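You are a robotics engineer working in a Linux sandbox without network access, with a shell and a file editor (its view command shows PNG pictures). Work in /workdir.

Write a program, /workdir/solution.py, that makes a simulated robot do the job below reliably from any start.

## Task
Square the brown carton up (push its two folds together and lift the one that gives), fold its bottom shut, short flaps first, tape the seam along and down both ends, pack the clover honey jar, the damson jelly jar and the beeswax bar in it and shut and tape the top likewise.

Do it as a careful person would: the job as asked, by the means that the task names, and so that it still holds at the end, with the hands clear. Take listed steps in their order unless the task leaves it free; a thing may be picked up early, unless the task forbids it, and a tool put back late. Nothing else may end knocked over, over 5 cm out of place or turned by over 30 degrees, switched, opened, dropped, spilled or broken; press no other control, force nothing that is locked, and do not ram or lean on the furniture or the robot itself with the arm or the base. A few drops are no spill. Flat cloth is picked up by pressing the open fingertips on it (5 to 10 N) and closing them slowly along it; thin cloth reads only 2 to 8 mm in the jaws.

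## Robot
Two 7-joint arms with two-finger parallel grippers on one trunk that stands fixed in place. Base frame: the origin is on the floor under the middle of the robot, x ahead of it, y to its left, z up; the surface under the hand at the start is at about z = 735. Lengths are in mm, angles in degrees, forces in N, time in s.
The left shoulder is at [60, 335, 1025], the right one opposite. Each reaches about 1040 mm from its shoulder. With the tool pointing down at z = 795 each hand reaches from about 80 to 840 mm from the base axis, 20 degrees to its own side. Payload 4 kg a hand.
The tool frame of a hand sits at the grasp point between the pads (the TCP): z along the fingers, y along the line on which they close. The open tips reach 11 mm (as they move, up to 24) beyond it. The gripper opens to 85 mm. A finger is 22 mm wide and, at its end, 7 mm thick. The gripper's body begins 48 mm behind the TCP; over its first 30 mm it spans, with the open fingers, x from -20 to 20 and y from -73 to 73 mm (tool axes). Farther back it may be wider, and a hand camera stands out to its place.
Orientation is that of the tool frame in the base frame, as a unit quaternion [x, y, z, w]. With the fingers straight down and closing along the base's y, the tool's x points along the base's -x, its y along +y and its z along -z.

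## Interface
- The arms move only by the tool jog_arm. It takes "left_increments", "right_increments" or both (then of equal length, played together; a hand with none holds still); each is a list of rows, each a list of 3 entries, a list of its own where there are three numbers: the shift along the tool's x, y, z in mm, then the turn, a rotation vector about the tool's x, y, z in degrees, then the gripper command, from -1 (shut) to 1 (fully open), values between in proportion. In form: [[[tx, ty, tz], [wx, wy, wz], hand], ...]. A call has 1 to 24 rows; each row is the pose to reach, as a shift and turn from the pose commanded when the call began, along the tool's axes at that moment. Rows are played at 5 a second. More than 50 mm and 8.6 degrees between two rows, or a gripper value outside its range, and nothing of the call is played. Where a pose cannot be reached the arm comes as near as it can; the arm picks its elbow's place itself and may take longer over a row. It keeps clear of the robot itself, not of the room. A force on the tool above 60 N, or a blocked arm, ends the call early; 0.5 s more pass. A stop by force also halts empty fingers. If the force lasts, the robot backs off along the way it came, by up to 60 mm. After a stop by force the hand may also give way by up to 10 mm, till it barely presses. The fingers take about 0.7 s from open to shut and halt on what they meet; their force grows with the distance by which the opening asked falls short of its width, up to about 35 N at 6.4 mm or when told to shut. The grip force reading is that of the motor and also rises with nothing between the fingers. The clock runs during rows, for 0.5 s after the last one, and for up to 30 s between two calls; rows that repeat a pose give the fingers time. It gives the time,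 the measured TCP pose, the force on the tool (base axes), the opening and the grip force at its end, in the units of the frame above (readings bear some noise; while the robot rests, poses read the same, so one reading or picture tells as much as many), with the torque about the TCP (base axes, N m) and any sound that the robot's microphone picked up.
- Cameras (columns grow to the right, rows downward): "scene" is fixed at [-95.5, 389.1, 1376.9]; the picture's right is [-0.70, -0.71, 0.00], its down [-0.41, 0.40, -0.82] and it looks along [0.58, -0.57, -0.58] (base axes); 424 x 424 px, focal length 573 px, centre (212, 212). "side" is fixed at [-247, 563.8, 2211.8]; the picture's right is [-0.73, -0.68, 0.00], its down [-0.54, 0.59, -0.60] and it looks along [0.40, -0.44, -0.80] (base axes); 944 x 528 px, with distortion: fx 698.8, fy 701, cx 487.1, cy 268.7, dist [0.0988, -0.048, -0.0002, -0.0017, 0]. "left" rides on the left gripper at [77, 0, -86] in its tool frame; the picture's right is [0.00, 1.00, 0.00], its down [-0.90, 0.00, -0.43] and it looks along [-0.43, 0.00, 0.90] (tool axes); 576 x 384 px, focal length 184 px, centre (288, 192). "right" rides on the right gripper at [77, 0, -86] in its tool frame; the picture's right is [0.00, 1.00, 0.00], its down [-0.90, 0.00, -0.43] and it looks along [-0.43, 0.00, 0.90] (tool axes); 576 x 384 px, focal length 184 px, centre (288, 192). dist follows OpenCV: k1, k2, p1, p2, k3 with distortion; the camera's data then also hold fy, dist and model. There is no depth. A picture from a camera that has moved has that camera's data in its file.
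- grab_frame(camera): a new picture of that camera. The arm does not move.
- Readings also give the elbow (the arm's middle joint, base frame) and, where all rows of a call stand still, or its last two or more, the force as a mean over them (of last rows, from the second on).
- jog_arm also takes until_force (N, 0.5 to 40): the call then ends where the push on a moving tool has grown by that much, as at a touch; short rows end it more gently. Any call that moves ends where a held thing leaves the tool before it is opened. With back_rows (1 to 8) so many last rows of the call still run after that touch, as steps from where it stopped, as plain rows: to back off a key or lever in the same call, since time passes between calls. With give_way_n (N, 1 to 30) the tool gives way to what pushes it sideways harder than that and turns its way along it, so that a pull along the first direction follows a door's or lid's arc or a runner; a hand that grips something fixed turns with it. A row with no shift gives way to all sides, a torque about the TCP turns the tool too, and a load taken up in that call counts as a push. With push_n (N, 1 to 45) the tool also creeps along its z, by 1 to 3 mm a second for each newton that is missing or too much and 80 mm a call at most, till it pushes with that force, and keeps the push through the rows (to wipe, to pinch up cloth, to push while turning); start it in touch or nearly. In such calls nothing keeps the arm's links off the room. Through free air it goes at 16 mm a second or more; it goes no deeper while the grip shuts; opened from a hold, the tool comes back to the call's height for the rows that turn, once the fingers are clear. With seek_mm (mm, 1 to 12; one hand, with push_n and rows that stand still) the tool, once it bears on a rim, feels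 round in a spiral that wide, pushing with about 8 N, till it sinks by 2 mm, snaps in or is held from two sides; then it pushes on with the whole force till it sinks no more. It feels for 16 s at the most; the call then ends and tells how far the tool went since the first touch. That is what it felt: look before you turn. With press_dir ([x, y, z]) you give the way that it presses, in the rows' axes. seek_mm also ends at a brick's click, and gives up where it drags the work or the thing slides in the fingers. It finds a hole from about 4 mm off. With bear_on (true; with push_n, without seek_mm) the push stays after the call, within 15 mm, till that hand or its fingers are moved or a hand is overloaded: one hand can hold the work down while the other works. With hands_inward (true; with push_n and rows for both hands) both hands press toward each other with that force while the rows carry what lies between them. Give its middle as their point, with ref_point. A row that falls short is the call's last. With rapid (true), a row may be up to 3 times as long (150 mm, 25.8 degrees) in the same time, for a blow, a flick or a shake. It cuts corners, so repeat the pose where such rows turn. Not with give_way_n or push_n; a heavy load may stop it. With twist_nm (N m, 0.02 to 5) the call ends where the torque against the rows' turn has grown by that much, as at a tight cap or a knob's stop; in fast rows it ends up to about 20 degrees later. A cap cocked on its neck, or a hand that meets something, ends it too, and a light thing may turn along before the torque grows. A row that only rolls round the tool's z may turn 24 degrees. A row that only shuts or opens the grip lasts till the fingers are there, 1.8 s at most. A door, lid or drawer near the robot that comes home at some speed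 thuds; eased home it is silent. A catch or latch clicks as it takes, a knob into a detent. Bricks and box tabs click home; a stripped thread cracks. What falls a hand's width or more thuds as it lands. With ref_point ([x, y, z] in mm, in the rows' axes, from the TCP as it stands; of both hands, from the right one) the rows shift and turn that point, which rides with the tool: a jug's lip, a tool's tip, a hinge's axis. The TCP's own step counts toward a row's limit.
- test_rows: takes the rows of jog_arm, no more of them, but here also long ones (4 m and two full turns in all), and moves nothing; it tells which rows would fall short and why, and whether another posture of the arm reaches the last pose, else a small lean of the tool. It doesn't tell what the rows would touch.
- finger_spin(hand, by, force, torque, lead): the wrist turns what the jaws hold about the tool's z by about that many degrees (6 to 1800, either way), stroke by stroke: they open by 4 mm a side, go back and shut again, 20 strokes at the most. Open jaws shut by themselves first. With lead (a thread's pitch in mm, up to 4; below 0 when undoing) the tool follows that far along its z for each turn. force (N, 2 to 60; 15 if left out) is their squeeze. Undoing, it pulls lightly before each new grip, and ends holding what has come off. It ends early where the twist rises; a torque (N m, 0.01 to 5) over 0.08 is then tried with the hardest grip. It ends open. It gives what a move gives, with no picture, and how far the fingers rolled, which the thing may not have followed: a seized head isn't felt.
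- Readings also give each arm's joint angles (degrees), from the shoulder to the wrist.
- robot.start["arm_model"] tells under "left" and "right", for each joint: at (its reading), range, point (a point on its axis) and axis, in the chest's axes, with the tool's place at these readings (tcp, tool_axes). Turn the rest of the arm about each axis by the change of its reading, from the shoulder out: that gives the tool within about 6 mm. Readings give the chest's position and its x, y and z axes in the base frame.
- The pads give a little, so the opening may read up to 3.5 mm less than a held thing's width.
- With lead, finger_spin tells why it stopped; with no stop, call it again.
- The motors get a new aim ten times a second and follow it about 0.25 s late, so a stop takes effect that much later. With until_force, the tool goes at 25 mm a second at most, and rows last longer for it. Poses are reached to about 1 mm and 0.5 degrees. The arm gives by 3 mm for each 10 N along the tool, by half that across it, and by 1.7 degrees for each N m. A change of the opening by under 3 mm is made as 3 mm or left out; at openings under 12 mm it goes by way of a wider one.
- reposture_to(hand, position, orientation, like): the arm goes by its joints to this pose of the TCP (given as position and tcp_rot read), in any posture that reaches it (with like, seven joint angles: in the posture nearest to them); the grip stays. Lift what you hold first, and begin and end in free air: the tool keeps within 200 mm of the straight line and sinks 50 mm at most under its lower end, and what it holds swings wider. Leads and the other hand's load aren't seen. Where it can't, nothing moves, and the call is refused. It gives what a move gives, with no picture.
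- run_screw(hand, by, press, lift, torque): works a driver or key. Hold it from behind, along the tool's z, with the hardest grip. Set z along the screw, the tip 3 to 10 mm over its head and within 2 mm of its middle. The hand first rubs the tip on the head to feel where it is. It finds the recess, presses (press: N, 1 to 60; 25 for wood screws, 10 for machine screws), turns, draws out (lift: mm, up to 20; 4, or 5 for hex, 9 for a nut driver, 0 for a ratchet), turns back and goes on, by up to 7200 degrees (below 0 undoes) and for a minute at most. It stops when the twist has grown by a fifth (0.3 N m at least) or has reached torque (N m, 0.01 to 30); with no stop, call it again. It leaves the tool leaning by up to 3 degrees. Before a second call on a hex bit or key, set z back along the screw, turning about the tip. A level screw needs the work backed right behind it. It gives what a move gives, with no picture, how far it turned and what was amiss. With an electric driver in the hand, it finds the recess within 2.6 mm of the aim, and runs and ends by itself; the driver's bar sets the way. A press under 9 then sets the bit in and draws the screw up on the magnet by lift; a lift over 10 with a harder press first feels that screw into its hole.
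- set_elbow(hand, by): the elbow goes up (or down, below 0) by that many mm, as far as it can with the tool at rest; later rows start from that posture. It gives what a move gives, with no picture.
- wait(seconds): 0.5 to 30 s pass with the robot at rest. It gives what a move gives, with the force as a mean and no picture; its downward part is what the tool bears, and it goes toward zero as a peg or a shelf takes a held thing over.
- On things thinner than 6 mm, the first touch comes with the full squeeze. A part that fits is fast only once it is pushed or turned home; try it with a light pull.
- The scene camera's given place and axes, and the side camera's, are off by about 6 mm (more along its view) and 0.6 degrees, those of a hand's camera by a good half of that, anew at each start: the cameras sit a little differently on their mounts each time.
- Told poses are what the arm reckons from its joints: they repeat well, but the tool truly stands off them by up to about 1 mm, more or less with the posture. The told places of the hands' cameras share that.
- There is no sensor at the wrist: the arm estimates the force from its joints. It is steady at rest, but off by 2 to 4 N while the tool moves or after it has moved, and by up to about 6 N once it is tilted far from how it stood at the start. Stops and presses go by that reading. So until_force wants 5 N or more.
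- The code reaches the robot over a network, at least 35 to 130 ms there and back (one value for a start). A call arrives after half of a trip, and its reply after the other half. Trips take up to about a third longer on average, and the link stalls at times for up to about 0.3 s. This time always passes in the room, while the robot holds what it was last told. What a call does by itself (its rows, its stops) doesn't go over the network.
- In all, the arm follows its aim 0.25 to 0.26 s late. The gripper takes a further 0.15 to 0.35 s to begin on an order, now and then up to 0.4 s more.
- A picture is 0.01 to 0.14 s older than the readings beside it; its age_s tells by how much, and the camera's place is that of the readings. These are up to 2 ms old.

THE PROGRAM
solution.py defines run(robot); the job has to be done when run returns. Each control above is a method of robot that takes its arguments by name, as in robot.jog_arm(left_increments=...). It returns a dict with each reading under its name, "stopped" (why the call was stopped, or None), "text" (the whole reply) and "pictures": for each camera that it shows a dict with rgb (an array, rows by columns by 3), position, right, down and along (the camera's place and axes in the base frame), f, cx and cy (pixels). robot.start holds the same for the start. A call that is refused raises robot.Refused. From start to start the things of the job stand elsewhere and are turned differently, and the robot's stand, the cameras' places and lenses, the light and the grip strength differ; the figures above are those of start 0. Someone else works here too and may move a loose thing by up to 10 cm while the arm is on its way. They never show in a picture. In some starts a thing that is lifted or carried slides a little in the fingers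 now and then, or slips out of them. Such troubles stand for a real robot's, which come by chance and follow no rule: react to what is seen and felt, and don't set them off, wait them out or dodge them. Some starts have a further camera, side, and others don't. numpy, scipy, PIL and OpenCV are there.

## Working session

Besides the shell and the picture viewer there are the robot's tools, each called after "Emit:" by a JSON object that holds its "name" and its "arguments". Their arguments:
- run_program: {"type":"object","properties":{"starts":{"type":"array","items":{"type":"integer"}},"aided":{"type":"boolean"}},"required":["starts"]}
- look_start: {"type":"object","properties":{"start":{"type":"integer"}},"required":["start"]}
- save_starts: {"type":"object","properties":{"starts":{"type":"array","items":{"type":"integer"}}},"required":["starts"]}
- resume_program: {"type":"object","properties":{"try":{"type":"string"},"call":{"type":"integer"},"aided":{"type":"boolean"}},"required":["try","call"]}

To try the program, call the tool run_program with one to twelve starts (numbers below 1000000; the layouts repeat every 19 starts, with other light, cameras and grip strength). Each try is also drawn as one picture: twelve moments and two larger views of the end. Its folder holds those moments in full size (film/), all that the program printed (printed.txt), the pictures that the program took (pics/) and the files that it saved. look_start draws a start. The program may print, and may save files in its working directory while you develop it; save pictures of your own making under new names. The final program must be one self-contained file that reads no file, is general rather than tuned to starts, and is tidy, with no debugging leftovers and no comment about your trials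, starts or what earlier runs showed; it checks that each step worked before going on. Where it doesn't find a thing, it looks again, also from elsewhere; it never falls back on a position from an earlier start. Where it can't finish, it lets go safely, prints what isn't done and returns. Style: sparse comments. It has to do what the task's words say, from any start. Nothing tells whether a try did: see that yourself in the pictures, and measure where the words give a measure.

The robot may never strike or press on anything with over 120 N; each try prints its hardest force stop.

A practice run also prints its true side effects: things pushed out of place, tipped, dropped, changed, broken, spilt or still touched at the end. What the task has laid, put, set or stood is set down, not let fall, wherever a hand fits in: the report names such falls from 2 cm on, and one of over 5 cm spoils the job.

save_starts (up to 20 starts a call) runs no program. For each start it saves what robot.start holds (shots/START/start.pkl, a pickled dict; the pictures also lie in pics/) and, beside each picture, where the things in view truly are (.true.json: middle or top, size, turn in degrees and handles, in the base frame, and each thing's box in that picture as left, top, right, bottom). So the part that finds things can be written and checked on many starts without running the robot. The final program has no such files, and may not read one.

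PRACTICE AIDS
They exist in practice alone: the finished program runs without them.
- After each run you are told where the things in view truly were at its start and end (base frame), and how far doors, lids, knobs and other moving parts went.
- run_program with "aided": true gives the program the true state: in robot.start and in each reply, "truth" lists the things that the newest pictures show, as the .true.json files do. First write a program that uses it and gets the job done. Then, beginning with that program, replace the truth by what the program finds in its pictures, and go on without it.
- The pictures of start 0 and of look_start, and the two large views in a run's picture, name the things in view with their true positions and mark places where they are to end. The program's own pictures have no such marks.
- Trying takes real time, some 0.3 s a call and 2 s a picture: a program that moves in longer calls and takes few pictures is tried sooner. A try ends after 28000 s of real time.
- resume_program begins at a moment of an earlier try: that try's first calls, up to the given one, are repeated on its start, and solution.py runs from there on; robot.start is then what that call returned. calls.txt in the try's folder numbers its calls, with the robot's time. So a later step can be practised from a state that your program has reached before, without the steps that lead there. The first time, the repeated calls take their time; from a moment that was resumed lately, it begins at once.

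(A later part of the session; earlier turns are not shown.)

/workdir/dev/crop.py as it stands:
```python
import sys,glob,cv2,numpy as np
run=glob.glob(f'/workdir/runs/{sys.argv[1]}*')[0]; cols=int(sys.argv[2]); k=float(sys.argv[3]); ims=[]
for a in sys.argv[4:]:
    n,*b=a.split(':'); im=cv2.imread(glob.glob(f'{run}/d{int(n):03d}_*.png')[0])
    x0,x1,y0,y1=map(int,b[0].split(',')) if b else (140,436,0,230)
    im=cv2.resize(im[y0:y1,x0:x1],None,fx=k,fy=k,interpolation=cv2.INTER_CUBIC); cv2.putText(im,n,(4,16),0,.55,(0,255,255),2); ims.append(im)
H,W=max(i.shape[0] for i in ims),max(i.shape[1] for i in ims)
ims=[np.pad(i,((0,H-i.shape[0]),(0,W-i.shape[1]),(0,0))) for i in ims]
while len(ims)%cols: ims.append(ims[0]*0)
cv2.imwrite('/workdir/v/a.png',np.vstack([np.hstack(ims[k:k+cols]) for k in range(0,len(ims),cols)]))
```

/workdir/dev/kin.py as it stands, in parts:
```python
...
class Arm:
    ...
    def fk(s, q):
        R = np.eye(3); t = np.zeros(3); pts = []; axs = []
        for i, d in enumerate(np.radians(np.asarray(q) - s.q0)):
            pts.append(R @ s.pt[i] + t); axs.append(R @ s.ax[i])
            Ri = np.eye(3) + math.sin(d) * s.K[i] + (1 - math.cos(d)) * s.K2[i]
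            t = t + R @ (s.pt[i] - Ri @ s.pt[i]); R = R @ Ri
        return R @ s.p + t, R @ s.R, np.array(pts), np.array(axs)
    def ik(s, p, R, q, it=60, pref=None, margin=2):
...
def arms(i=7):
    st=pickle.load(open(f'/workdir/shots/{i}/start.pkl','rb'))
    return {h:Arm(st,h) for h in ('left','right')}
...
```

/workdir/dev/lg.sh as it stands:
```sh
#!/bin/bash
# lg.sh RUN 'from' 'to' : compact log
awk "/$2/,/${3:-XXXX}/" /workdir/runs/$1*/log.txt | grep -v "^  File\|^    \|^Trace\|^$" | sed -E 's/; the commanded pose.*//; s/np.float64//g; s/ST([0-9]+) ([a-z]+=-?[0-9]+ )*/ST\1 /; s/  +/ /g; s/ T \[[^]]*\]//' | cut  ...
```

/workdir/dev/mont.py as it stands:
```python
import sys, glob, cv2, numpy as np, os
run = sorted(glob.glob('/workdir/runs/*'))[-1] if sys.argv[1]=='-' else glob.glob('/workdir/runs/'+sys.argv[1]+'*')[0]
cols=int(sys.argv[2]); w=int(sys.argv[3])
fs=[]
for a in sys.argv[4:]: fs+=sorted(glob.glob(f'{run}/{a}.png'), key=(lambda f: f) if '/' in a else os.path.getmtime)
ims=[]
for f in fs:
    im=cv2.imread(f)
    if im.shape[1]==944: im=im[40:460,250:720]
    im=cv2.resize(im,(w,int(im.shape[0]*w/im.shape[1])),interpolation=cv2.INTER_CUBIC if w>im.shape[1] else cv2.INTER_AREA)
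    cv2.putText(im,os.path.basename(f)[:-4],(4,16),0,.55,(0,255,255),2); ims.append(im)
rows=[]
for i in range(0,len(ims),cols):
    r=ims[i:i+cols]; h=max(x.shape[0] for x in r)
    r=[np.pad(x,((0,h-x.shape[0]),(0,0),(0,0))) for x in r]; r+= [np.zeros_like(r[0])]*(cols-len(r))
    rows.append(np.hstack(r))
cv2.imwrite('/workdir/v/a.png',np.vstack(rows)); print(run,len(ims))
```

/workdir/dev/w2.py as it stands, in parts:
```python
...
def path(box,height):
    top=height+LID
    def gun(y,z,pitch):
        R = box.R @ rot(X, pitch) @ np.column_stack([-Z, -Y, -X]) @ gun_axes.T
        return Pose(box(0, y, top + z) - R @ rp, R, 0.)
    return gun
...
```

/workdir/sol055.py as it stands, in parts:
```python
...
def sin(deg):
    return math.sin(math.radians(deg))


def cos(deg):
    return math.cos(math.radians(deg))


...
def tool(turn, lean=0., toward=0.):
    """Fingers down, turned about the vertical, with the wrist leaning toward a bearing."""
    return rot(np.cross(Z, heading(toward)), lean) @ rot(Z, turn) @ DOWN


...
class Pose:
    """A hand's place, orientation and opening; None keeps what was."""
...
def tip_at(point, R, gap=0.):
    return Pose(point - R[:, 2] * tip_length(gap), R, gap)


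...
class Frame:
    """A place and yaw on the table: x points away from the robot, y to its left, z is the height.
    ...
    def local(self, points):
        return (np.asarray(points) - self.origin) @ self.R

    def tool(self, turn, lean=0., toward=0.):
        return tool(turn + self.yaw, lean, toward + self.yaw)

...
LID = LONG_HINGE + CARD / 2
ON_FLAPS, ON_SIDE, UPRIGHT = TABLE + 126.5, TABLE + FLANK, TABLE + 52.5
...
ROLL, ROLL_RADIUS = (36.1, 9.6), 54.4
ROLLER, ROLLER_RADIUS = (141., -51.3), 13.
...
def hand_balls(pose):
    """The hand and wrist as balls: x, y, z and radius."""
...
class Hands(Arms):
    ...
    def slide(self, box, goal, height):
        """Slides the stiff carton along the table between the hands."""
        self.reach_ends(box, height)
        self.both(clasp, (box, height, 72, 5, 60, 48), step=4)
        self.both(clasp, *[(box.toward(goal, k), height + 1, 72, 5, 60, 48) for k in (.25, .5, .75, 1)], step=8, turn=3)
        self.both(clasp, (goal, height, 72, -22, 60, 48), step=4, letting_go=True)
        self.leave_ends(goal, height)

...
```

```bash
cd /workdir/dev; ./lg.sh 055_start18 'STEP tape the bottom' | sed -E 's/\| clover.*\| red/| red/; s/\| brown[^|]*//' | tail -n +43 | grep -v "find tape" | head -44 | cut -c1-150; grep -h -A1 "^\[up " ../runs/055*/log.txt | grep " r " | sed -E 's/ +r \[[^]]*\] //; s/ T \[[^]]*\]//; s/  +/ /g' | head -20
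```

```text
[back roller [ -0.3 -190.7 80.2]] t=417.5 n=183
 r [ 555.3 -437.8 1169.9] lag [-0.1 -0.1 0.4] F [ 2.4 -0.3 -3.6] 22.4 -61 76 -145 87 76 98 162
[trouble] t=419.9 n=184 thud
 l [ 383.8 41.1 1133.7] lag [0. 0. 0.] F [-0.1 0.2 -1.8] 0.0 -13 7 -54 89 -2 68 24
 r [ 537.3 -496.1 1127.9] lag [0. 0. 0.] F [ 2. -0.4 0.7] 0.0 -70 80 -141 90 74 94 119
 ST24 | box [ 414.5 -140.5 861. ] 32.2 | red [672, -488, 764] 82 1
<run_path>.Trouble: stopped in row 9 (right hand): the held thing left the tool
[parked] t=428.6 n=188
 l [ 469.6 129.9 1065.2] lag [-0.4 -0.1 0.2] F [-0.1 0. -0.1] 85.2 9 22 -26 77 10 83 55
 r [ 470.1 -470.1 1064.5] lag [ 0.1 -0.1 -0.5] F [-0.1 -1.7 -0.7] 85.2 -54 26 -55 82 21 84 89
 ST25 | box [ 414.5 -140.5 861. ] 32.2 | red [672, -488, 764] 82 0
[parked] t=434.8 n=192
 l [ 469.7 129.8 1065.2] lag [-0.3 -0.2 0.2] F [ 0.1 -0.5 -0.4] 85.2 9 22 -26 77 10 83 55
 r [ 470.1 -470.4 1064.8] lag [ 0.1 -0.4 -0.2] F [ 2.2 -1.3 0.3] 85.2 -54 25 -54 81 20 84 90
 ST26 | box [ 414.5 -140.5 861. ] 32.2 | clover [483, 136, 768] 15 0 | damson [612, 239, 768] -117 0 | beeswax [619, 115, 747] 172 0
 ST27 | box [ 414.5 -140.5 861. ] 32.2 | clover [483, 136, 768] 15 0 | damson [612, 239, 768] -117 0 | beeswax [619, 115, 747] 172 0
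 ST28 | box [ 414.5 -140.5 861. ] 32.2 | red [672, -488, 764] 82 0
 ST29 | box [ 414.5 -140.5 861. ] 32.2 | red [672, -488, 764] 82 0
 ST30 | box [ 414.5 -140.5 861. ] 32.2 | red [672, -488, 764] 82 0
 ST31 | box [ 414.5 -140.5 861. ] 32.2 | red [672, -488, 764] 82 0
 ST32 | box [ 414.5 -140.5 861. ] 32.2 | red [672, -488, 764] 82 0
 ST33 | box [ 414.5 -140.5 861. ] 32.2 | red [672, -488, 764] 82 0
 ST34 | box [ 414.5 -140.5 861. ] 32.2 | red [672, -488, 764] 82 0
[again tape gun 0.4 0.98 1.00] t=460.0 n=216
 r [ 684.3 -533.8 863.7] lag [-0. 0.2 -0.3] F [ 1.7 -0.9 1.2] 85.2 -31 62 -40 47 36 80 85
[gripped] t=469.4 n=219
 r [ 684.8 -533.6 763.5] lag [ 0.5 0.4 -0.5] F [ 1.2 -0.8 2.1] 22.0 -32 69 -39 52 39 69 82
[set] t=475.4 n=222
 r [ 486.6 -654.1 768.8] lag [0. 0. 0.] F [ 1.9 -0.2 0.2] 22.0 -52 52 -27 86 29 49 40
[parked] t=485.7 n=228
 l [ 469.5 130.1 1065.4] lag [-0.5 0.1 0.4] F [ 1.2 1. -1.6] 85.2 9 22 -25 78 10 82 56
 r [ 470.3 -470.3 1065.1] lag [ 0.3 -0.3 0.1] F [ 1.3 -1.4 -0.3] 85.2 -54 26 -55 81 20 84 90
 ST35 | box [ 414.5 -140.5 861. ] 32.2 | red [530, -616, 764] 25 0
 ST36 | box [ 414.5 -140.5 861. ] 32.2 | clover [483, 136, 768] 15 0 | damson [612, 239, 768] -117 0 | beeswax [619, 115, 747] 172 0
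 find carton 414.8 -141.0 32.4 sk -2.1 fits 0.92 seen 1.00 folds [79. 84.1]
 ST37 | box [ 414.5 -140.5 861. ] 32.2 | clover [483, 136, 768] 15 0 | damson [612, 239, 768] -117 0 | beeswax [619, 115, 747] 172 0
 find carton 414.5 -140.8 32.5 sk -2.2 fits 0.94 seen 1.00 folds [90. 90.]
 NOTE ['left hand out of reach, approached as far as the arm can: row 22 (row 22: joint 4 at its end (1 is at the shoulder); short by 34.0 mm and 2.0 
[trouble] t=505.3 n=238
 l [330.4 -8.3 908.1] lag [0. 0. 0.] F [-1.7 -0.4 -2.6] 60.4 -8 54 -87 145 123 57 -102
 r [ 498.6 -273. 873.6] lag [-0.1 0.2 -0.5] F [ 2.4 -2.5 1.9] 60.4 -42 72 -68 75 18 84 106
 ST38 | box [ 414.5 -140.5 861. ] 32.2 | clover [483, 136, 768] 15 0 | damson [612, 239, 768] -117 0 | beeswax [619, 115, 747] 172 0
, in persist
<run_path>.Trouble: the left hand is out of reach
lag [-8.1 3. 5. ] F [-16.4 -4. 1.4] 22.4 32 4 -54 109 59 71 111
lag [-7.1 3.5 3.5] F [-14.7 -0.7 -0.6] 22.4 37 16 -54 115 70 74 92
lag [-8.2 2.8 4.4] F [-14.8 -1.2 0.1] 22.3 29 4 -56 109 59 70 111
lag [-7.8 3.5 4.5] F [-14.7 0.7 -1.6] 22.3 35 15 -55 116 70 73 92
lag [-7.7 3.5 4.1] F [-15.6 -1.2 -1.2] 22.4 28 5 -58 108 60 72 110
lag [-7.6 3.6 4.1] F [-17.4 -1.4 -0.3] 22.4 36 16 -54 116 70 74 92
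lag [-8.3 3.1 4.6] F [-15.2 -2.1 -0.2] 22.3 26 2 -57 110 58 67 114
lag [-7.7 3.8 4.5] F [-16.7 -0.2 -0.6] 22.3 36 16 -55 116 70 74 92
lag [-7.9 2.9 2.6] F [-15.9 0.9 -1.1] 22.4 28 7 -57 107 61 72 110
lag [-8.2 3.7 3.8] F [-14.4 -3.4 1. ] 22.4 29 4 -56 109 59 70 111
lag [-7. 2.5 3.1] F [-11.1 -1.3 -0.3] 22.4 29 3 -56 110 59 69 112
lag [-7.2 2.8 4. ] F [-11.3 -3.3 -2.6] 22.6 32 3 -54 109 58 70 111
lag [-6.4 3.1 3.4] F [-10.8 0.1 0.6] 22.6 37 16 -54 115 69 74 92
lag [-6.5 2.3 2.9] F [-11.9 -2.5 0.1] 22.8 24 3 -59 110 59 67 114
lag [-6.2 1.5 2.9] F [-12.1 -2.5 1. ] 23.1 34 16 -56 115 70 73 94
lag [-6.6 2.6 4.4] F [-11.1 -2.6 0.7] 22.9 29 6 -58 108 61 73 109
lag [-7.1 3.4 3.9] F [-12.4 -2.9 0.4] 22.9 35 16 -56 116 70 74 92
lag [-6.9 2.5 4.4] F [-15.2 -3.3 0.4] 23.1 26 3 -58 109 59 68 113
lag [-6.8 2.7 4.7] F [-15.5 -0.4 1.4] 22.8 37 15 -54 115 69 74 92
```

```bash
cd /workdir/dev; cat > w7.py <<'EOF'
from w2 import *
L=arms()['left']
box=Frame(445,-205,25)
for height in (ON_FLAPS,UPRIGHT):
  top=height+LID; gun=path(box,height)
  P=tip_at(box(58, 15, top + 6), box.tool(45, 35, 45))
  q,e=L.ik(P.p,P.R,(6,65,-63,78,29,47,54)); pts=L.fk(q)[2]
  print('left',q,(box.local(pts[[1,3,5,6]])-Z*top).tolist().__repr__()[:0],box.local(pts[[1,3,5,6]])-Z*top)
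  lb=np.vstack([hand_balls(P)]+[np.column_stack([np.linspace(pts[a],pts[b],12),np.full(12,45)]) for a,b in ((1,3),(3,5))])
  for a in ((105,7,-20),(131,5,-52),(120,-56,-52),(160,-56,-35),(170,40,-25),(100,80,0)):
    G=gun(*a); gR=G.R@gun_axes; o=G.p+G.R@rp-gR@np.r_[ROLLER,0]
    gp=np.array([(x,-17,0,16) for x in range(-150,-20,10)]+[(ROLL[0]+40*cos(t),ROLL[1]+40*sin(t),z,15) for t in range(0,360,30) for z in (-13,13)],float); gp[:,:3]=o+gp[:,:3]@gR.T
    rb=np.vstack([gp,hand_balls(Pose(G.p,G.R,22))])
    D=cdist(rb[:,:3],lb[:,:3])-rb[:,3:]-lb[:,3]; i,j=np.unravel_index(D.argmin(),D.shape)
    print(a,round(D.min()),box.local(rb[i,:3])-Z*top,i,box.local(lb[j,:3])-Z*top,j)
EOF
python w7.py; python mont.py 055_start18 4 400 'film/*' >/dev/null
```

```text
left [  7.  62. -66.  66.  26.  59.  55.]  [[-120.  652.  111.]
 [ 194.  463.  317.]
 [ 193.  150.  279.]
 [ 125.   83.  142.]]
(105, 7, -20) 2 [ 13.  46. 140.] 19 [ 49.  31. 153.] 15
(131, 5, -52) 42 [ 13. 137. 112.] 15 [65. 86. 85.] 14
(120, -56, -52) 32 [ 13. 128.  72.] 17 [65. 86. 85.] 14
(160, -56, -35) 35 [ 13. 130.  68.] 17 [65. 86. 85.] 14
(170, 40, -25) 49 [ 13. 126. 138.] 15 [65. 86. 85.] 14
(100, 80, 0) -1 [ 13.  39. 145.] 13 [ 49.  31. 153.] 15
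left [  6.  67. -63.  71.  29.  52.  57.]  [[-120.  652.  185.]
 [ 210.  455.  356.]
 [ 193.  150.  279.]
 [ 125.   82.  142.]]
(105, 7, -20) 2 [ 13.  46. 140.] 19 [ 49.  31. 153.] 15
(131, 5, -52) 42 [ 13. 137. 112.] 15 [65. 86. 85.] 14
(120, -56, -52) 32 [ 13. 128.  72.] 17 [65. 86. 85.] 14
(160, -56, -35) 35 [ 13. 130.  68.] 17 [65. 86. 85.] 14
(170, 40, -25) 49 [ 13. 126. 138.] 15 [65. 86. 85.] 14
(100, 80, 0) -1 [ 13.  39. 145.] 13 [ 49.  31. 153.] 15
```

View /workdir/v/a.png

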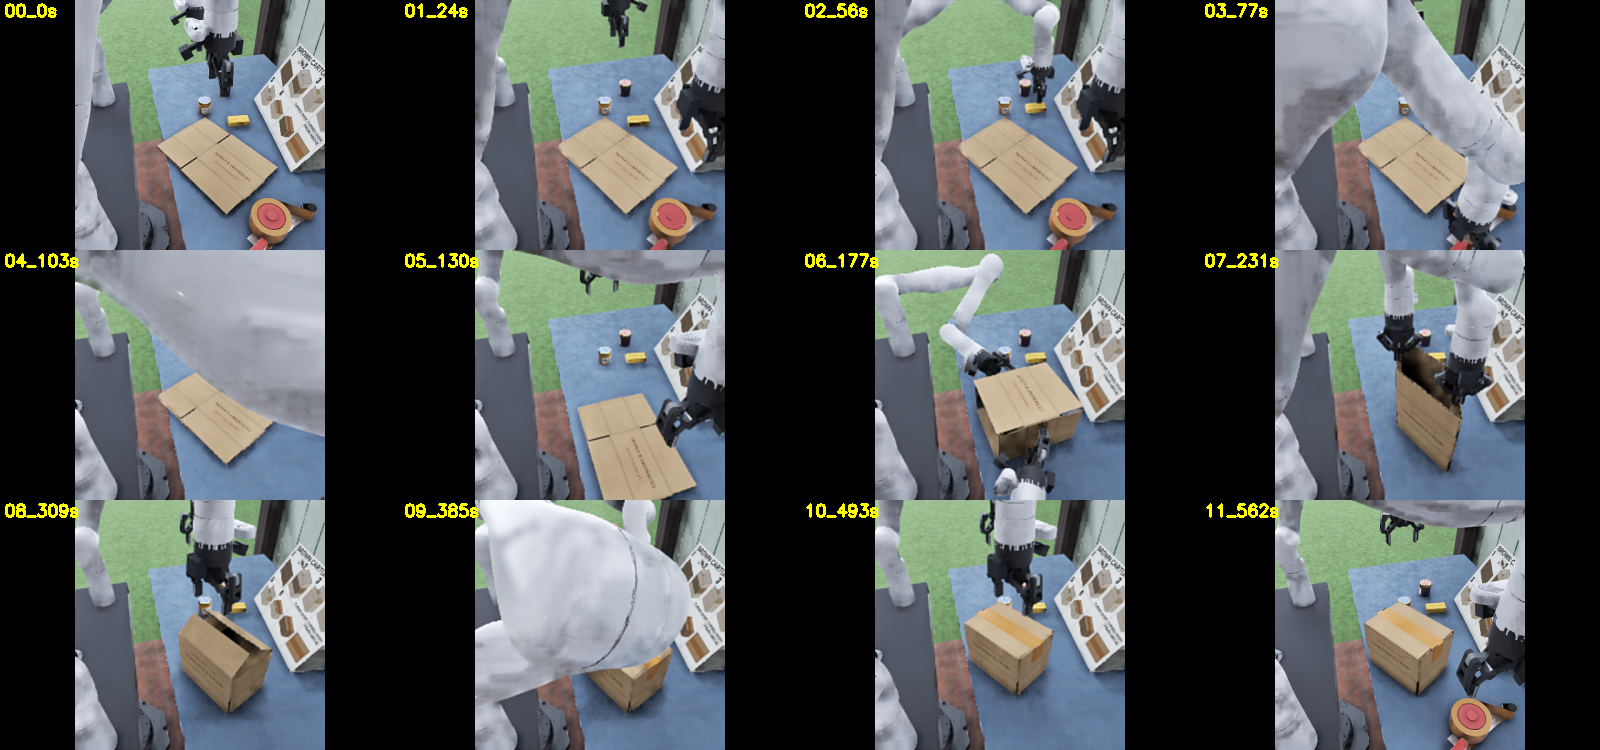

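```bash
cd /workdir/dev
./lg.sh 055_start17 'STEP turn the' | grep -E "find cart|ST[0-9]+ \| box" | sed -E 's/\| clover.*//' | sed -n '1,9p' | cut -c1-110; python w6.py 055 | grep -o "^[^ ]* \|bee1[^]]*\]!*" | paste - - | tr '\n' ' '; python crop.py 055_start17 1 2 27:150,430,0,200; cp ../v/a.png ../v/b.png; ls ../runs/055_start3/d0*right.png | tail -22 | head -8 | tr '\n' ' ' | sed 's/..\/runs\/055_start3\///g'
```

```text
 ST24 | box [ 457.5 -205.5 861. ] 27.4 | brown [388, -238, 861] -63 90 
 find carton 457.3 -202.9 27.4 sk -2.4 fits 0.94 seen 1.00 folds [90. 90.]
 ST25 | box [ 455.5 -250.5 813.5] 12.6 | brown [455, -248, 890] -77 180 
 find carton 453.0 -247.7 12.6 sk 0.0 fits 0.55 seen 1.00
 ST26 | box [ 455.5 -250.5 813.5] 12.6 | brown [455, -248, 890] -77 180 
 ST27 | box [ 455.5 -250.5 813.5] 12.6 | brown [455, -248, 890] -77 180 
 find carton None
 ST28 | box [ 455.5 -250.5 813.5] 12.6 | brown [455, -248, 890] -77 180 
 find carton 425.9 -244.3 12.6 sk -0.8 fits 0.51 seen 1.00 folds [90. 90.]
055_start1 	bee1[141. 109.  49.] 055_start10 	bee1[162. 130.  55.] 055_start11 	bee1[140. 106.  43.] 055_start13 	bee1[156. 117.  47.] 055_start16 	055_start17  055_start18 	055_start3  bee1[168. 121.  49.]	055_start4  bee1[115.  91.  37.]	055_start5  bee1[167. 135.  62.]	055_start7  bee1[154. 122.  52.]	055_start8  bee1[166. 124.  53.]	 d045_right.png d050_right.png d052_right.png d055_right.png d057_right.png d059_right.png d062_right.png d064_right.png 
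```

```bash
cd /workdir; ls dev; wc -l dev/*.py
```

```text
bak048
core.py
core_old.py
crop.py
dbg.py
e1.py
e10.py
e11.py
e12.py
e13.py
e14.py
e15.py
e16.py
e17.py
e18.py
e19.py
e2.py
e2b.py
e3.py
e3b.py
e4.py
e5.py
e6.py
e7.py
e8.py
e9.py
ex.py
hands.py
job.py
job_old.py
kin.py
kinlib.py
lg.sh
lib0.py
mk.sh
mont.py
mounts.pkl
plan.py
r1.py
r2.py
r3.py
r4.py
r5.py
r6.py
r7.py
res.sh
s1.py
see.py
sm.sh
sub.py
t1.py
t10.py
t11.py
t12.py
t2.py
t3.py
t4.py
t5.py
t6.py
t7.py
t8.py
t9.py
tl.sh
u0.py
u1.py
u2.py
u3.py
u3b.py
u4.py
u5.py
u6.py
u7.py
u8.py
u9.py
vt.py
w1.py
w2.py
w3.py
w4.py
w5.py
w6.py
w7.py
   287 dev/core.py
   231 dev/core_old.py
    10 dev/crop.py
   101 dev/dbg.py
    22 dev/e1.py
    24 dev/e10.py
    27 dev/e11.py
    24 dev/e12.py
    41 dev/e13.py
    17 dev/e14.py
    39 dev/e15.py
    21 dev/e16.py
    19 dev/e17.py
    25 dev/e18.py
    16 dev/e19.py
    31 dev/e2.py
    15 dev/e2b.py
    31 dev/e3.py
    24 dev/e3b.py
    21 dev/e4.py
    26 dev/e5.py
    21 dev/e6.py
    21 dev/e7.py
    18 dev/e8.py
    13 dev/e9.py
    15 dev/ex.py
   286 dev/hands.py
   408 dev/job.py
   329 dev/job_old.py
    56 dev/kin.py
    45 dev/kinlib.py
   148 dev/lib0.py
    17 dev/mont.py
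   164 dev/plan.py
    20 dev/r1.py
    17 dev/r2.py
    19 dev/r3.py
    10 dev/r4.py
    14 dev/r5.py
    17 dev/r6.py
    12 dev/r7.py
    16 dev/s1.py
   311 dev/see.py
     2 dev/sub.py
    10 dev/t1.py
    13 dev/t10.py
    20 dev/t11.py
     7 dev/t12.py
    14 dev/t2.py
    16 dev/t3.py
    31 dev/t4.py
    27 dev/t5.py
    19 dev/t6.py
    19 dev/t7.py
    21 dev/t8.py
     9 dev/t9.py
    17 dev/u0.py
    17 dev/u1.py
    15 dev/u2.py
    50 dev/u3.py
    51 dev/u3b.py
    14 dev/u4.py
     6 dev/u5.py
    30 dev/u6.py
    10 dev/u7.py
    13 dev/u8.py
    29 dev/u9.py
    27 dev/vt.py
     8 dev/w1.py
    36 dev/w2.py
    11 dev/w3.py
    12 dev/w4.py
    15 dev/w5.py
    18 dev/w6.py
    15 dev/w7.py
  3631 total
```

```bash
cd /workdir/dev; cat core.py
```

```text
import math
from collections import namedtuple
from functools import partial

import cv2
import numpy as np
from scipy.optimize import least_squares
from scipy.spatial.distance import cdist
from scipy.spatial.transform import Rotation

X, Y, Z = np.eye(3)
LEFT, RIGHT = 'left', 'right'
HANDS = (LEFT, RIGHT)
SIDE = {LEFT: 1, RIGHT: -1}
DOWN = np.diag([-1., 1., -1.])
TABLE = 735.
SAFE = TABLE + 305
LOST = 'left the tool'


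class Trouble(Exception):
    """A step did not go as it should."""


def sin(deg):
    return math.sin(math.radians(deg))


def cos(deg):
    return math.cos(math.radians(deg))


def norm(v):
    return float(np.linalg.norm(v))


def unit(v):
    return np.asarray(v, float) / norm(v)


def wrap(deg, period=360.):
    return (deg + period / 2) % period - period / 2


def heading(deg):
    return np.array([cos(deg), sin(deg), 0.])


def bearing(v):
    return math.degrees(math.atan2(v[1], v[0]))


def rot(axis, deg):
    return Rotation.from_rotvec(unit(axis) * math.radians(deg)).as_matrix()


def angle_between(Ra, Rb):
    return math.degrees(Rotation.from_matrix(Ra.T @ Rb).magnitude())


def tool(turn, lean=0., toward=0.):
    """Fingers down, turned about the vertical, with the wrist leaning toward a bearing."""
    return rot(np.cross(Z, heading(toward)), lean) @ rot(Z, turn) @ DOWN


def swing_and_turn(R, side):
    """Splits an orientation into lean and turn, the turn taken within the wrist's range."""
    axis = np.cross(-Z, R[:, 2])
    swing = axis / max(norm(axis), 1e-9) * math.atan2(norm(axis), -R[2, 2])
    x = Rotation.from_rotvec(-swing).apply(R[:, 0])
    return swing, side * (wrap(side * bearing(-x) - 120) + 120)


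def tip_length(gap):
    return 24.3 - 54 * (1 - math.sqrt(1 - ((gap / 2 - 5) / 57.15) ** 2))


class Pose:
    """A hand's place, orientation and opening; None keeps what was."""

    def __init__(self, p=None, R=None, gap=None):
        self.p = None if p is None else np.array(p, float)
        self.R, self.gap = R, gap

    def after(self, last):
        return Pose(*(b if a is None else a for a, b in zip((self.p, self.R, self.gap), (last.p, last.R, last.gap))))

    def shifted(self, by):
        return Pose(self.p + by, self.R, self.gap)

    def at_height(self, z):
        return self.shifted(Z * (z - self.p[2]))


def tip_at(point, R, gap=0.):
    return Pose(point - R[:, 2] * tip_length(gap), R, gap)


def strain(h, pose):
    """By how much a pose lies outside the arm's easy range, in mm and degrees; 0 inside it."""
    reach = pose.p - 309.5 * pose.R[:, 2] - (60, SIDE[h] * 335, 1025)
    length, out = norm(reach), unit(reach)
    along = min((length ** 2 + 421 ** 2 - 314 ** 2) / (2 * length), 421)
    elbow = out * along + unit(Z - out * out[2]) * math.sqrt(421 ** 2 - along ** 2)
    bend = math.degrees(math.acos(np.clip(unit(reach - elbow) @ pose.R[:, 2], -1, 1)))
    return max(0., 290 - length, length - 705, bend - 108)


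class Frame:
    """A place and yaw on the table: x points away from the robot, y to its left, z is the height.

    A carton's frame also has a skew, which turns the x axis alone, and the angles of its long upper flaps.
    """

    def __init__(self, x, y, yaw=0., skew=0., *folds):
        self.x, self.y, self.yaw, self.skew = float(x), float(y), float(yaw), float(skew)
        self.folds = folds or (0., 0.)
        self.R = np.column_stack([heading(yaw), heading(yaw + 90), Z])
        self.axes = np.array([heading(yaw + skew), heading(yaw + 90), Z])
        self.origin = np.array([x, y, 0.])

    def __call__(self, x, y, z=0.):
        return self.place((x, y, z))

    def place(self, points):
        return self.origin + np.asarray(points) @ self.axes

    def local(self, points):
        return (np.asarray(points) - self.origin) @ self.R

    def tool(self, turn, lean=0., toward=0.):
        return tool(turn + self.yaw, lean, toward + self.yaw)

    def turned(self, by):
        return Frame(self.x, self.y, self.yaw + by, self.skew)

    def distance(self, other):
        return norm(self.origin - other.origin)

    def toward(self, other, k):
        return Frame(self.x + (other.x - self.x) * k, self.y + (other.y - self.y) * k,
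                     self.yaw + (other.yaw - self.yaw) * k)


class Arms:
    """Moves the hands to poses in the base frame and keeps the last readings."""

    def __init__(self, robot):
        self.robot = robot
        self.reading = robot.start
        self.sounds, self.guessed = [], set(HANDS)
        self.aim = {h: Pose(self.position(h), self.orientation(h), min(85., self.gap(h))) for h in HANDS}

    def position(self, h):
        return np.array(self.reading[h + '_position'], float)

    def orientation(self, h):
        return Rotation.from_quat(self.reading[h + '_tcp_rot']).as_matrix()

    def force(self, h):
        return np.array(self.reading[h + '_force'], float)

    def torque(self, h):
        return np.array(self.reading[h + '_torque'], float)

    def gap(self, h):
        return self.reading[h + '_finger_gap']

    def joints(self, h):
        return np.array(self.reading[h + '_joint angles'], float)

    def lag(self, h):
        """How far the hand is held off its aim."""
        return self.position(h) - self.aim[h].p

    def settle(self, h):
        """After a stop the aim is the pose that was reached, which the readings tell only roughly."""
        self.aim[h] = Pose(self.position(h), self.orientation(h), self.aim[h].gap)
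        self.guessed.add(h)

    def note(self, reply):
        self.reading = reply
        for line in reply['text'].split('\n'):
            if line.startswith('heard:'):
                self.sounds += [word.strip() for word in line[6:].split(',')]

    def wait(self, seconds):
        self.note(self.robot.wait(seconds=seconds))

    def reposture(self, h, pose, joints):
        """Goes to a pose by the joints, after which the aim is known exactly again."""
        try:
            self.note(self.robot.reposture_to(hand=h, position=pose.p.tolist(), like=list(joints),
                                              orientation=Rotation.from_matrix(pose.R).as_quat().tolist()))
        except self.robot.Refused:
            return
        if self.reading['stopped']:
            self.settle(h)
        else:
            self.aim[h] = Pose(pose.p, pose.R, self.aim[h].gap)
            self.guessed.discard(h)

    def lower_elbow(self, h, height):
        self.note(self.robot.set_elbow(hand=h, by=min(-50., height - self.reading[h + '_elbow'][2])))

    def row(self, h, pose):
        aim = self.aim[h]
        turn = np.degrees(Rotation.from_matrix(aim.R.T @ pose.R).as_rotvec())
        return [(aim.R.T @ (pose.p - aim.p)).tolist(), turn.tolist(), pose.gap / 42.5 - 1]

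    def play(self, tracks, **options):
        """Plays equally long lists of poses; returns why it ended early, or None."""
        count = len(next(iter(tracks.values())))
        size = math.ceil(count / math.ceil(count / 24))
        for i in range(0, count, size):
            part = {h: track[i:i + size] for h, track in tracks.items()}
            rows = {h + '_increments': [self.row(h, pose) for pose in part[h]] for h in part}
            try:
                self.note(self.robot.jog_arm(**rows, **options))
            except self.robot.Refused as refusal:
                return str(refusal)
            self.aim.update({h: part[h][-1] for h in part})
            if self.reading['stopped']:
                for h in HANDS:
                    self.settle(h)
                return self.reading['stopped']
            for h in part:
                off = norm(self.lag(h)) + 3 * angle_between(self.aim[h].R, self.orientation(h))
                if h + ' hand out of reach' in self.reading['text'] and off > 8:
                    self.settle(h)
                    return f'the {h} hand is out of reach'
        return None

    def tracks(self, ways, step, turn):
        """Rows through the given poses, the hands keeping time with each other."""
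        last = {h: self.aim[h] for h in ways}
        tracks = {h: [] for h in ways}
        for i in range(max(map(len, ways.values()))):
            goal = {h: way[min(i, len(way) - 1)].after(last[h]) for h, way in ways.items()}
            ends, count = {}, 1
            for h in ways:
                (s0, t0), (s1, t1) = ends[h] = [swing_and_turn(q.R, SIDE[h]) for q in (last[h], goal[h])]
                if angle_between(last[h].R, goal[h].R) < 45:
                    t1 = t0 + wrap(t1 - t0)
                    ends[h][1] = s1, t1
                sweep = math.degrees(norm(s1 - s0)) + abs(t1 - t0)
                count = max(count, math.ceil(norm(goal[h].p - last[h].p) / step), math.ceil(sweep / turn))
            for h in ways:
                (s0, t0), (s1, t1) = ends[h]
                for k in np.arange(1, count + 1) / count:
                    R = Rotation.from_rotvec(s0 + (s1 - s0) * k).as_matrix() @ tool(t0 + (t1 - t0) * k)
                    tracks[h].append(Pose(last[h].p + (goal[h].p - last[h].p) * k, R, goal[h].gap))
            last = goal
        return tracks

    def attempt(self, ways, step=35., turn=8., **options):
        return self.play(self.tracks(ways, step, turn), **options)

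    def move(self, ways, letting_go=False, **options):
        stopped = self.attempt(ways, **options)
        for _ in range(2 * letting_go):
            if stopped and LOST in stopped:
                stopped = self.attempt({h: way[-1:] for h, way in ways.items()}, **options)
        if stopped:
            raise Trouble(stopped)

    def go(self, h, *way, **options):
        self.move({h: way}, **options)

    def both(self, pose, *args, **options):
        """Both hands go through pose(hand, *a) for each a."""
        self.move({h: [pose(h, *a) for a in args] for h in HANDS}, **options)

    def shift(self, h, by, **options):
        self.go(h, self.aim[h].shifted(by), **options)

    def rise(self, height, hands=HANDS, **options):
        ways = {h: [self.aim[h].at_height(height)] for h in hands if self.aim[h].p[2] < height - 1}
        if ways:
            self.move(ways, **options)

    def touch(self, h, by, force=6.):
        """Moves on until the hand meets something; tells whether it did."""
        return bool(self.attempt({h: [self.aim[h].shifted(by)]}, step=3., until_force=force))

    def grip(self, gaps):
        self.move({h: [Pose(gap=gap)] * 6 for h, gap in gaps.items()})
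```

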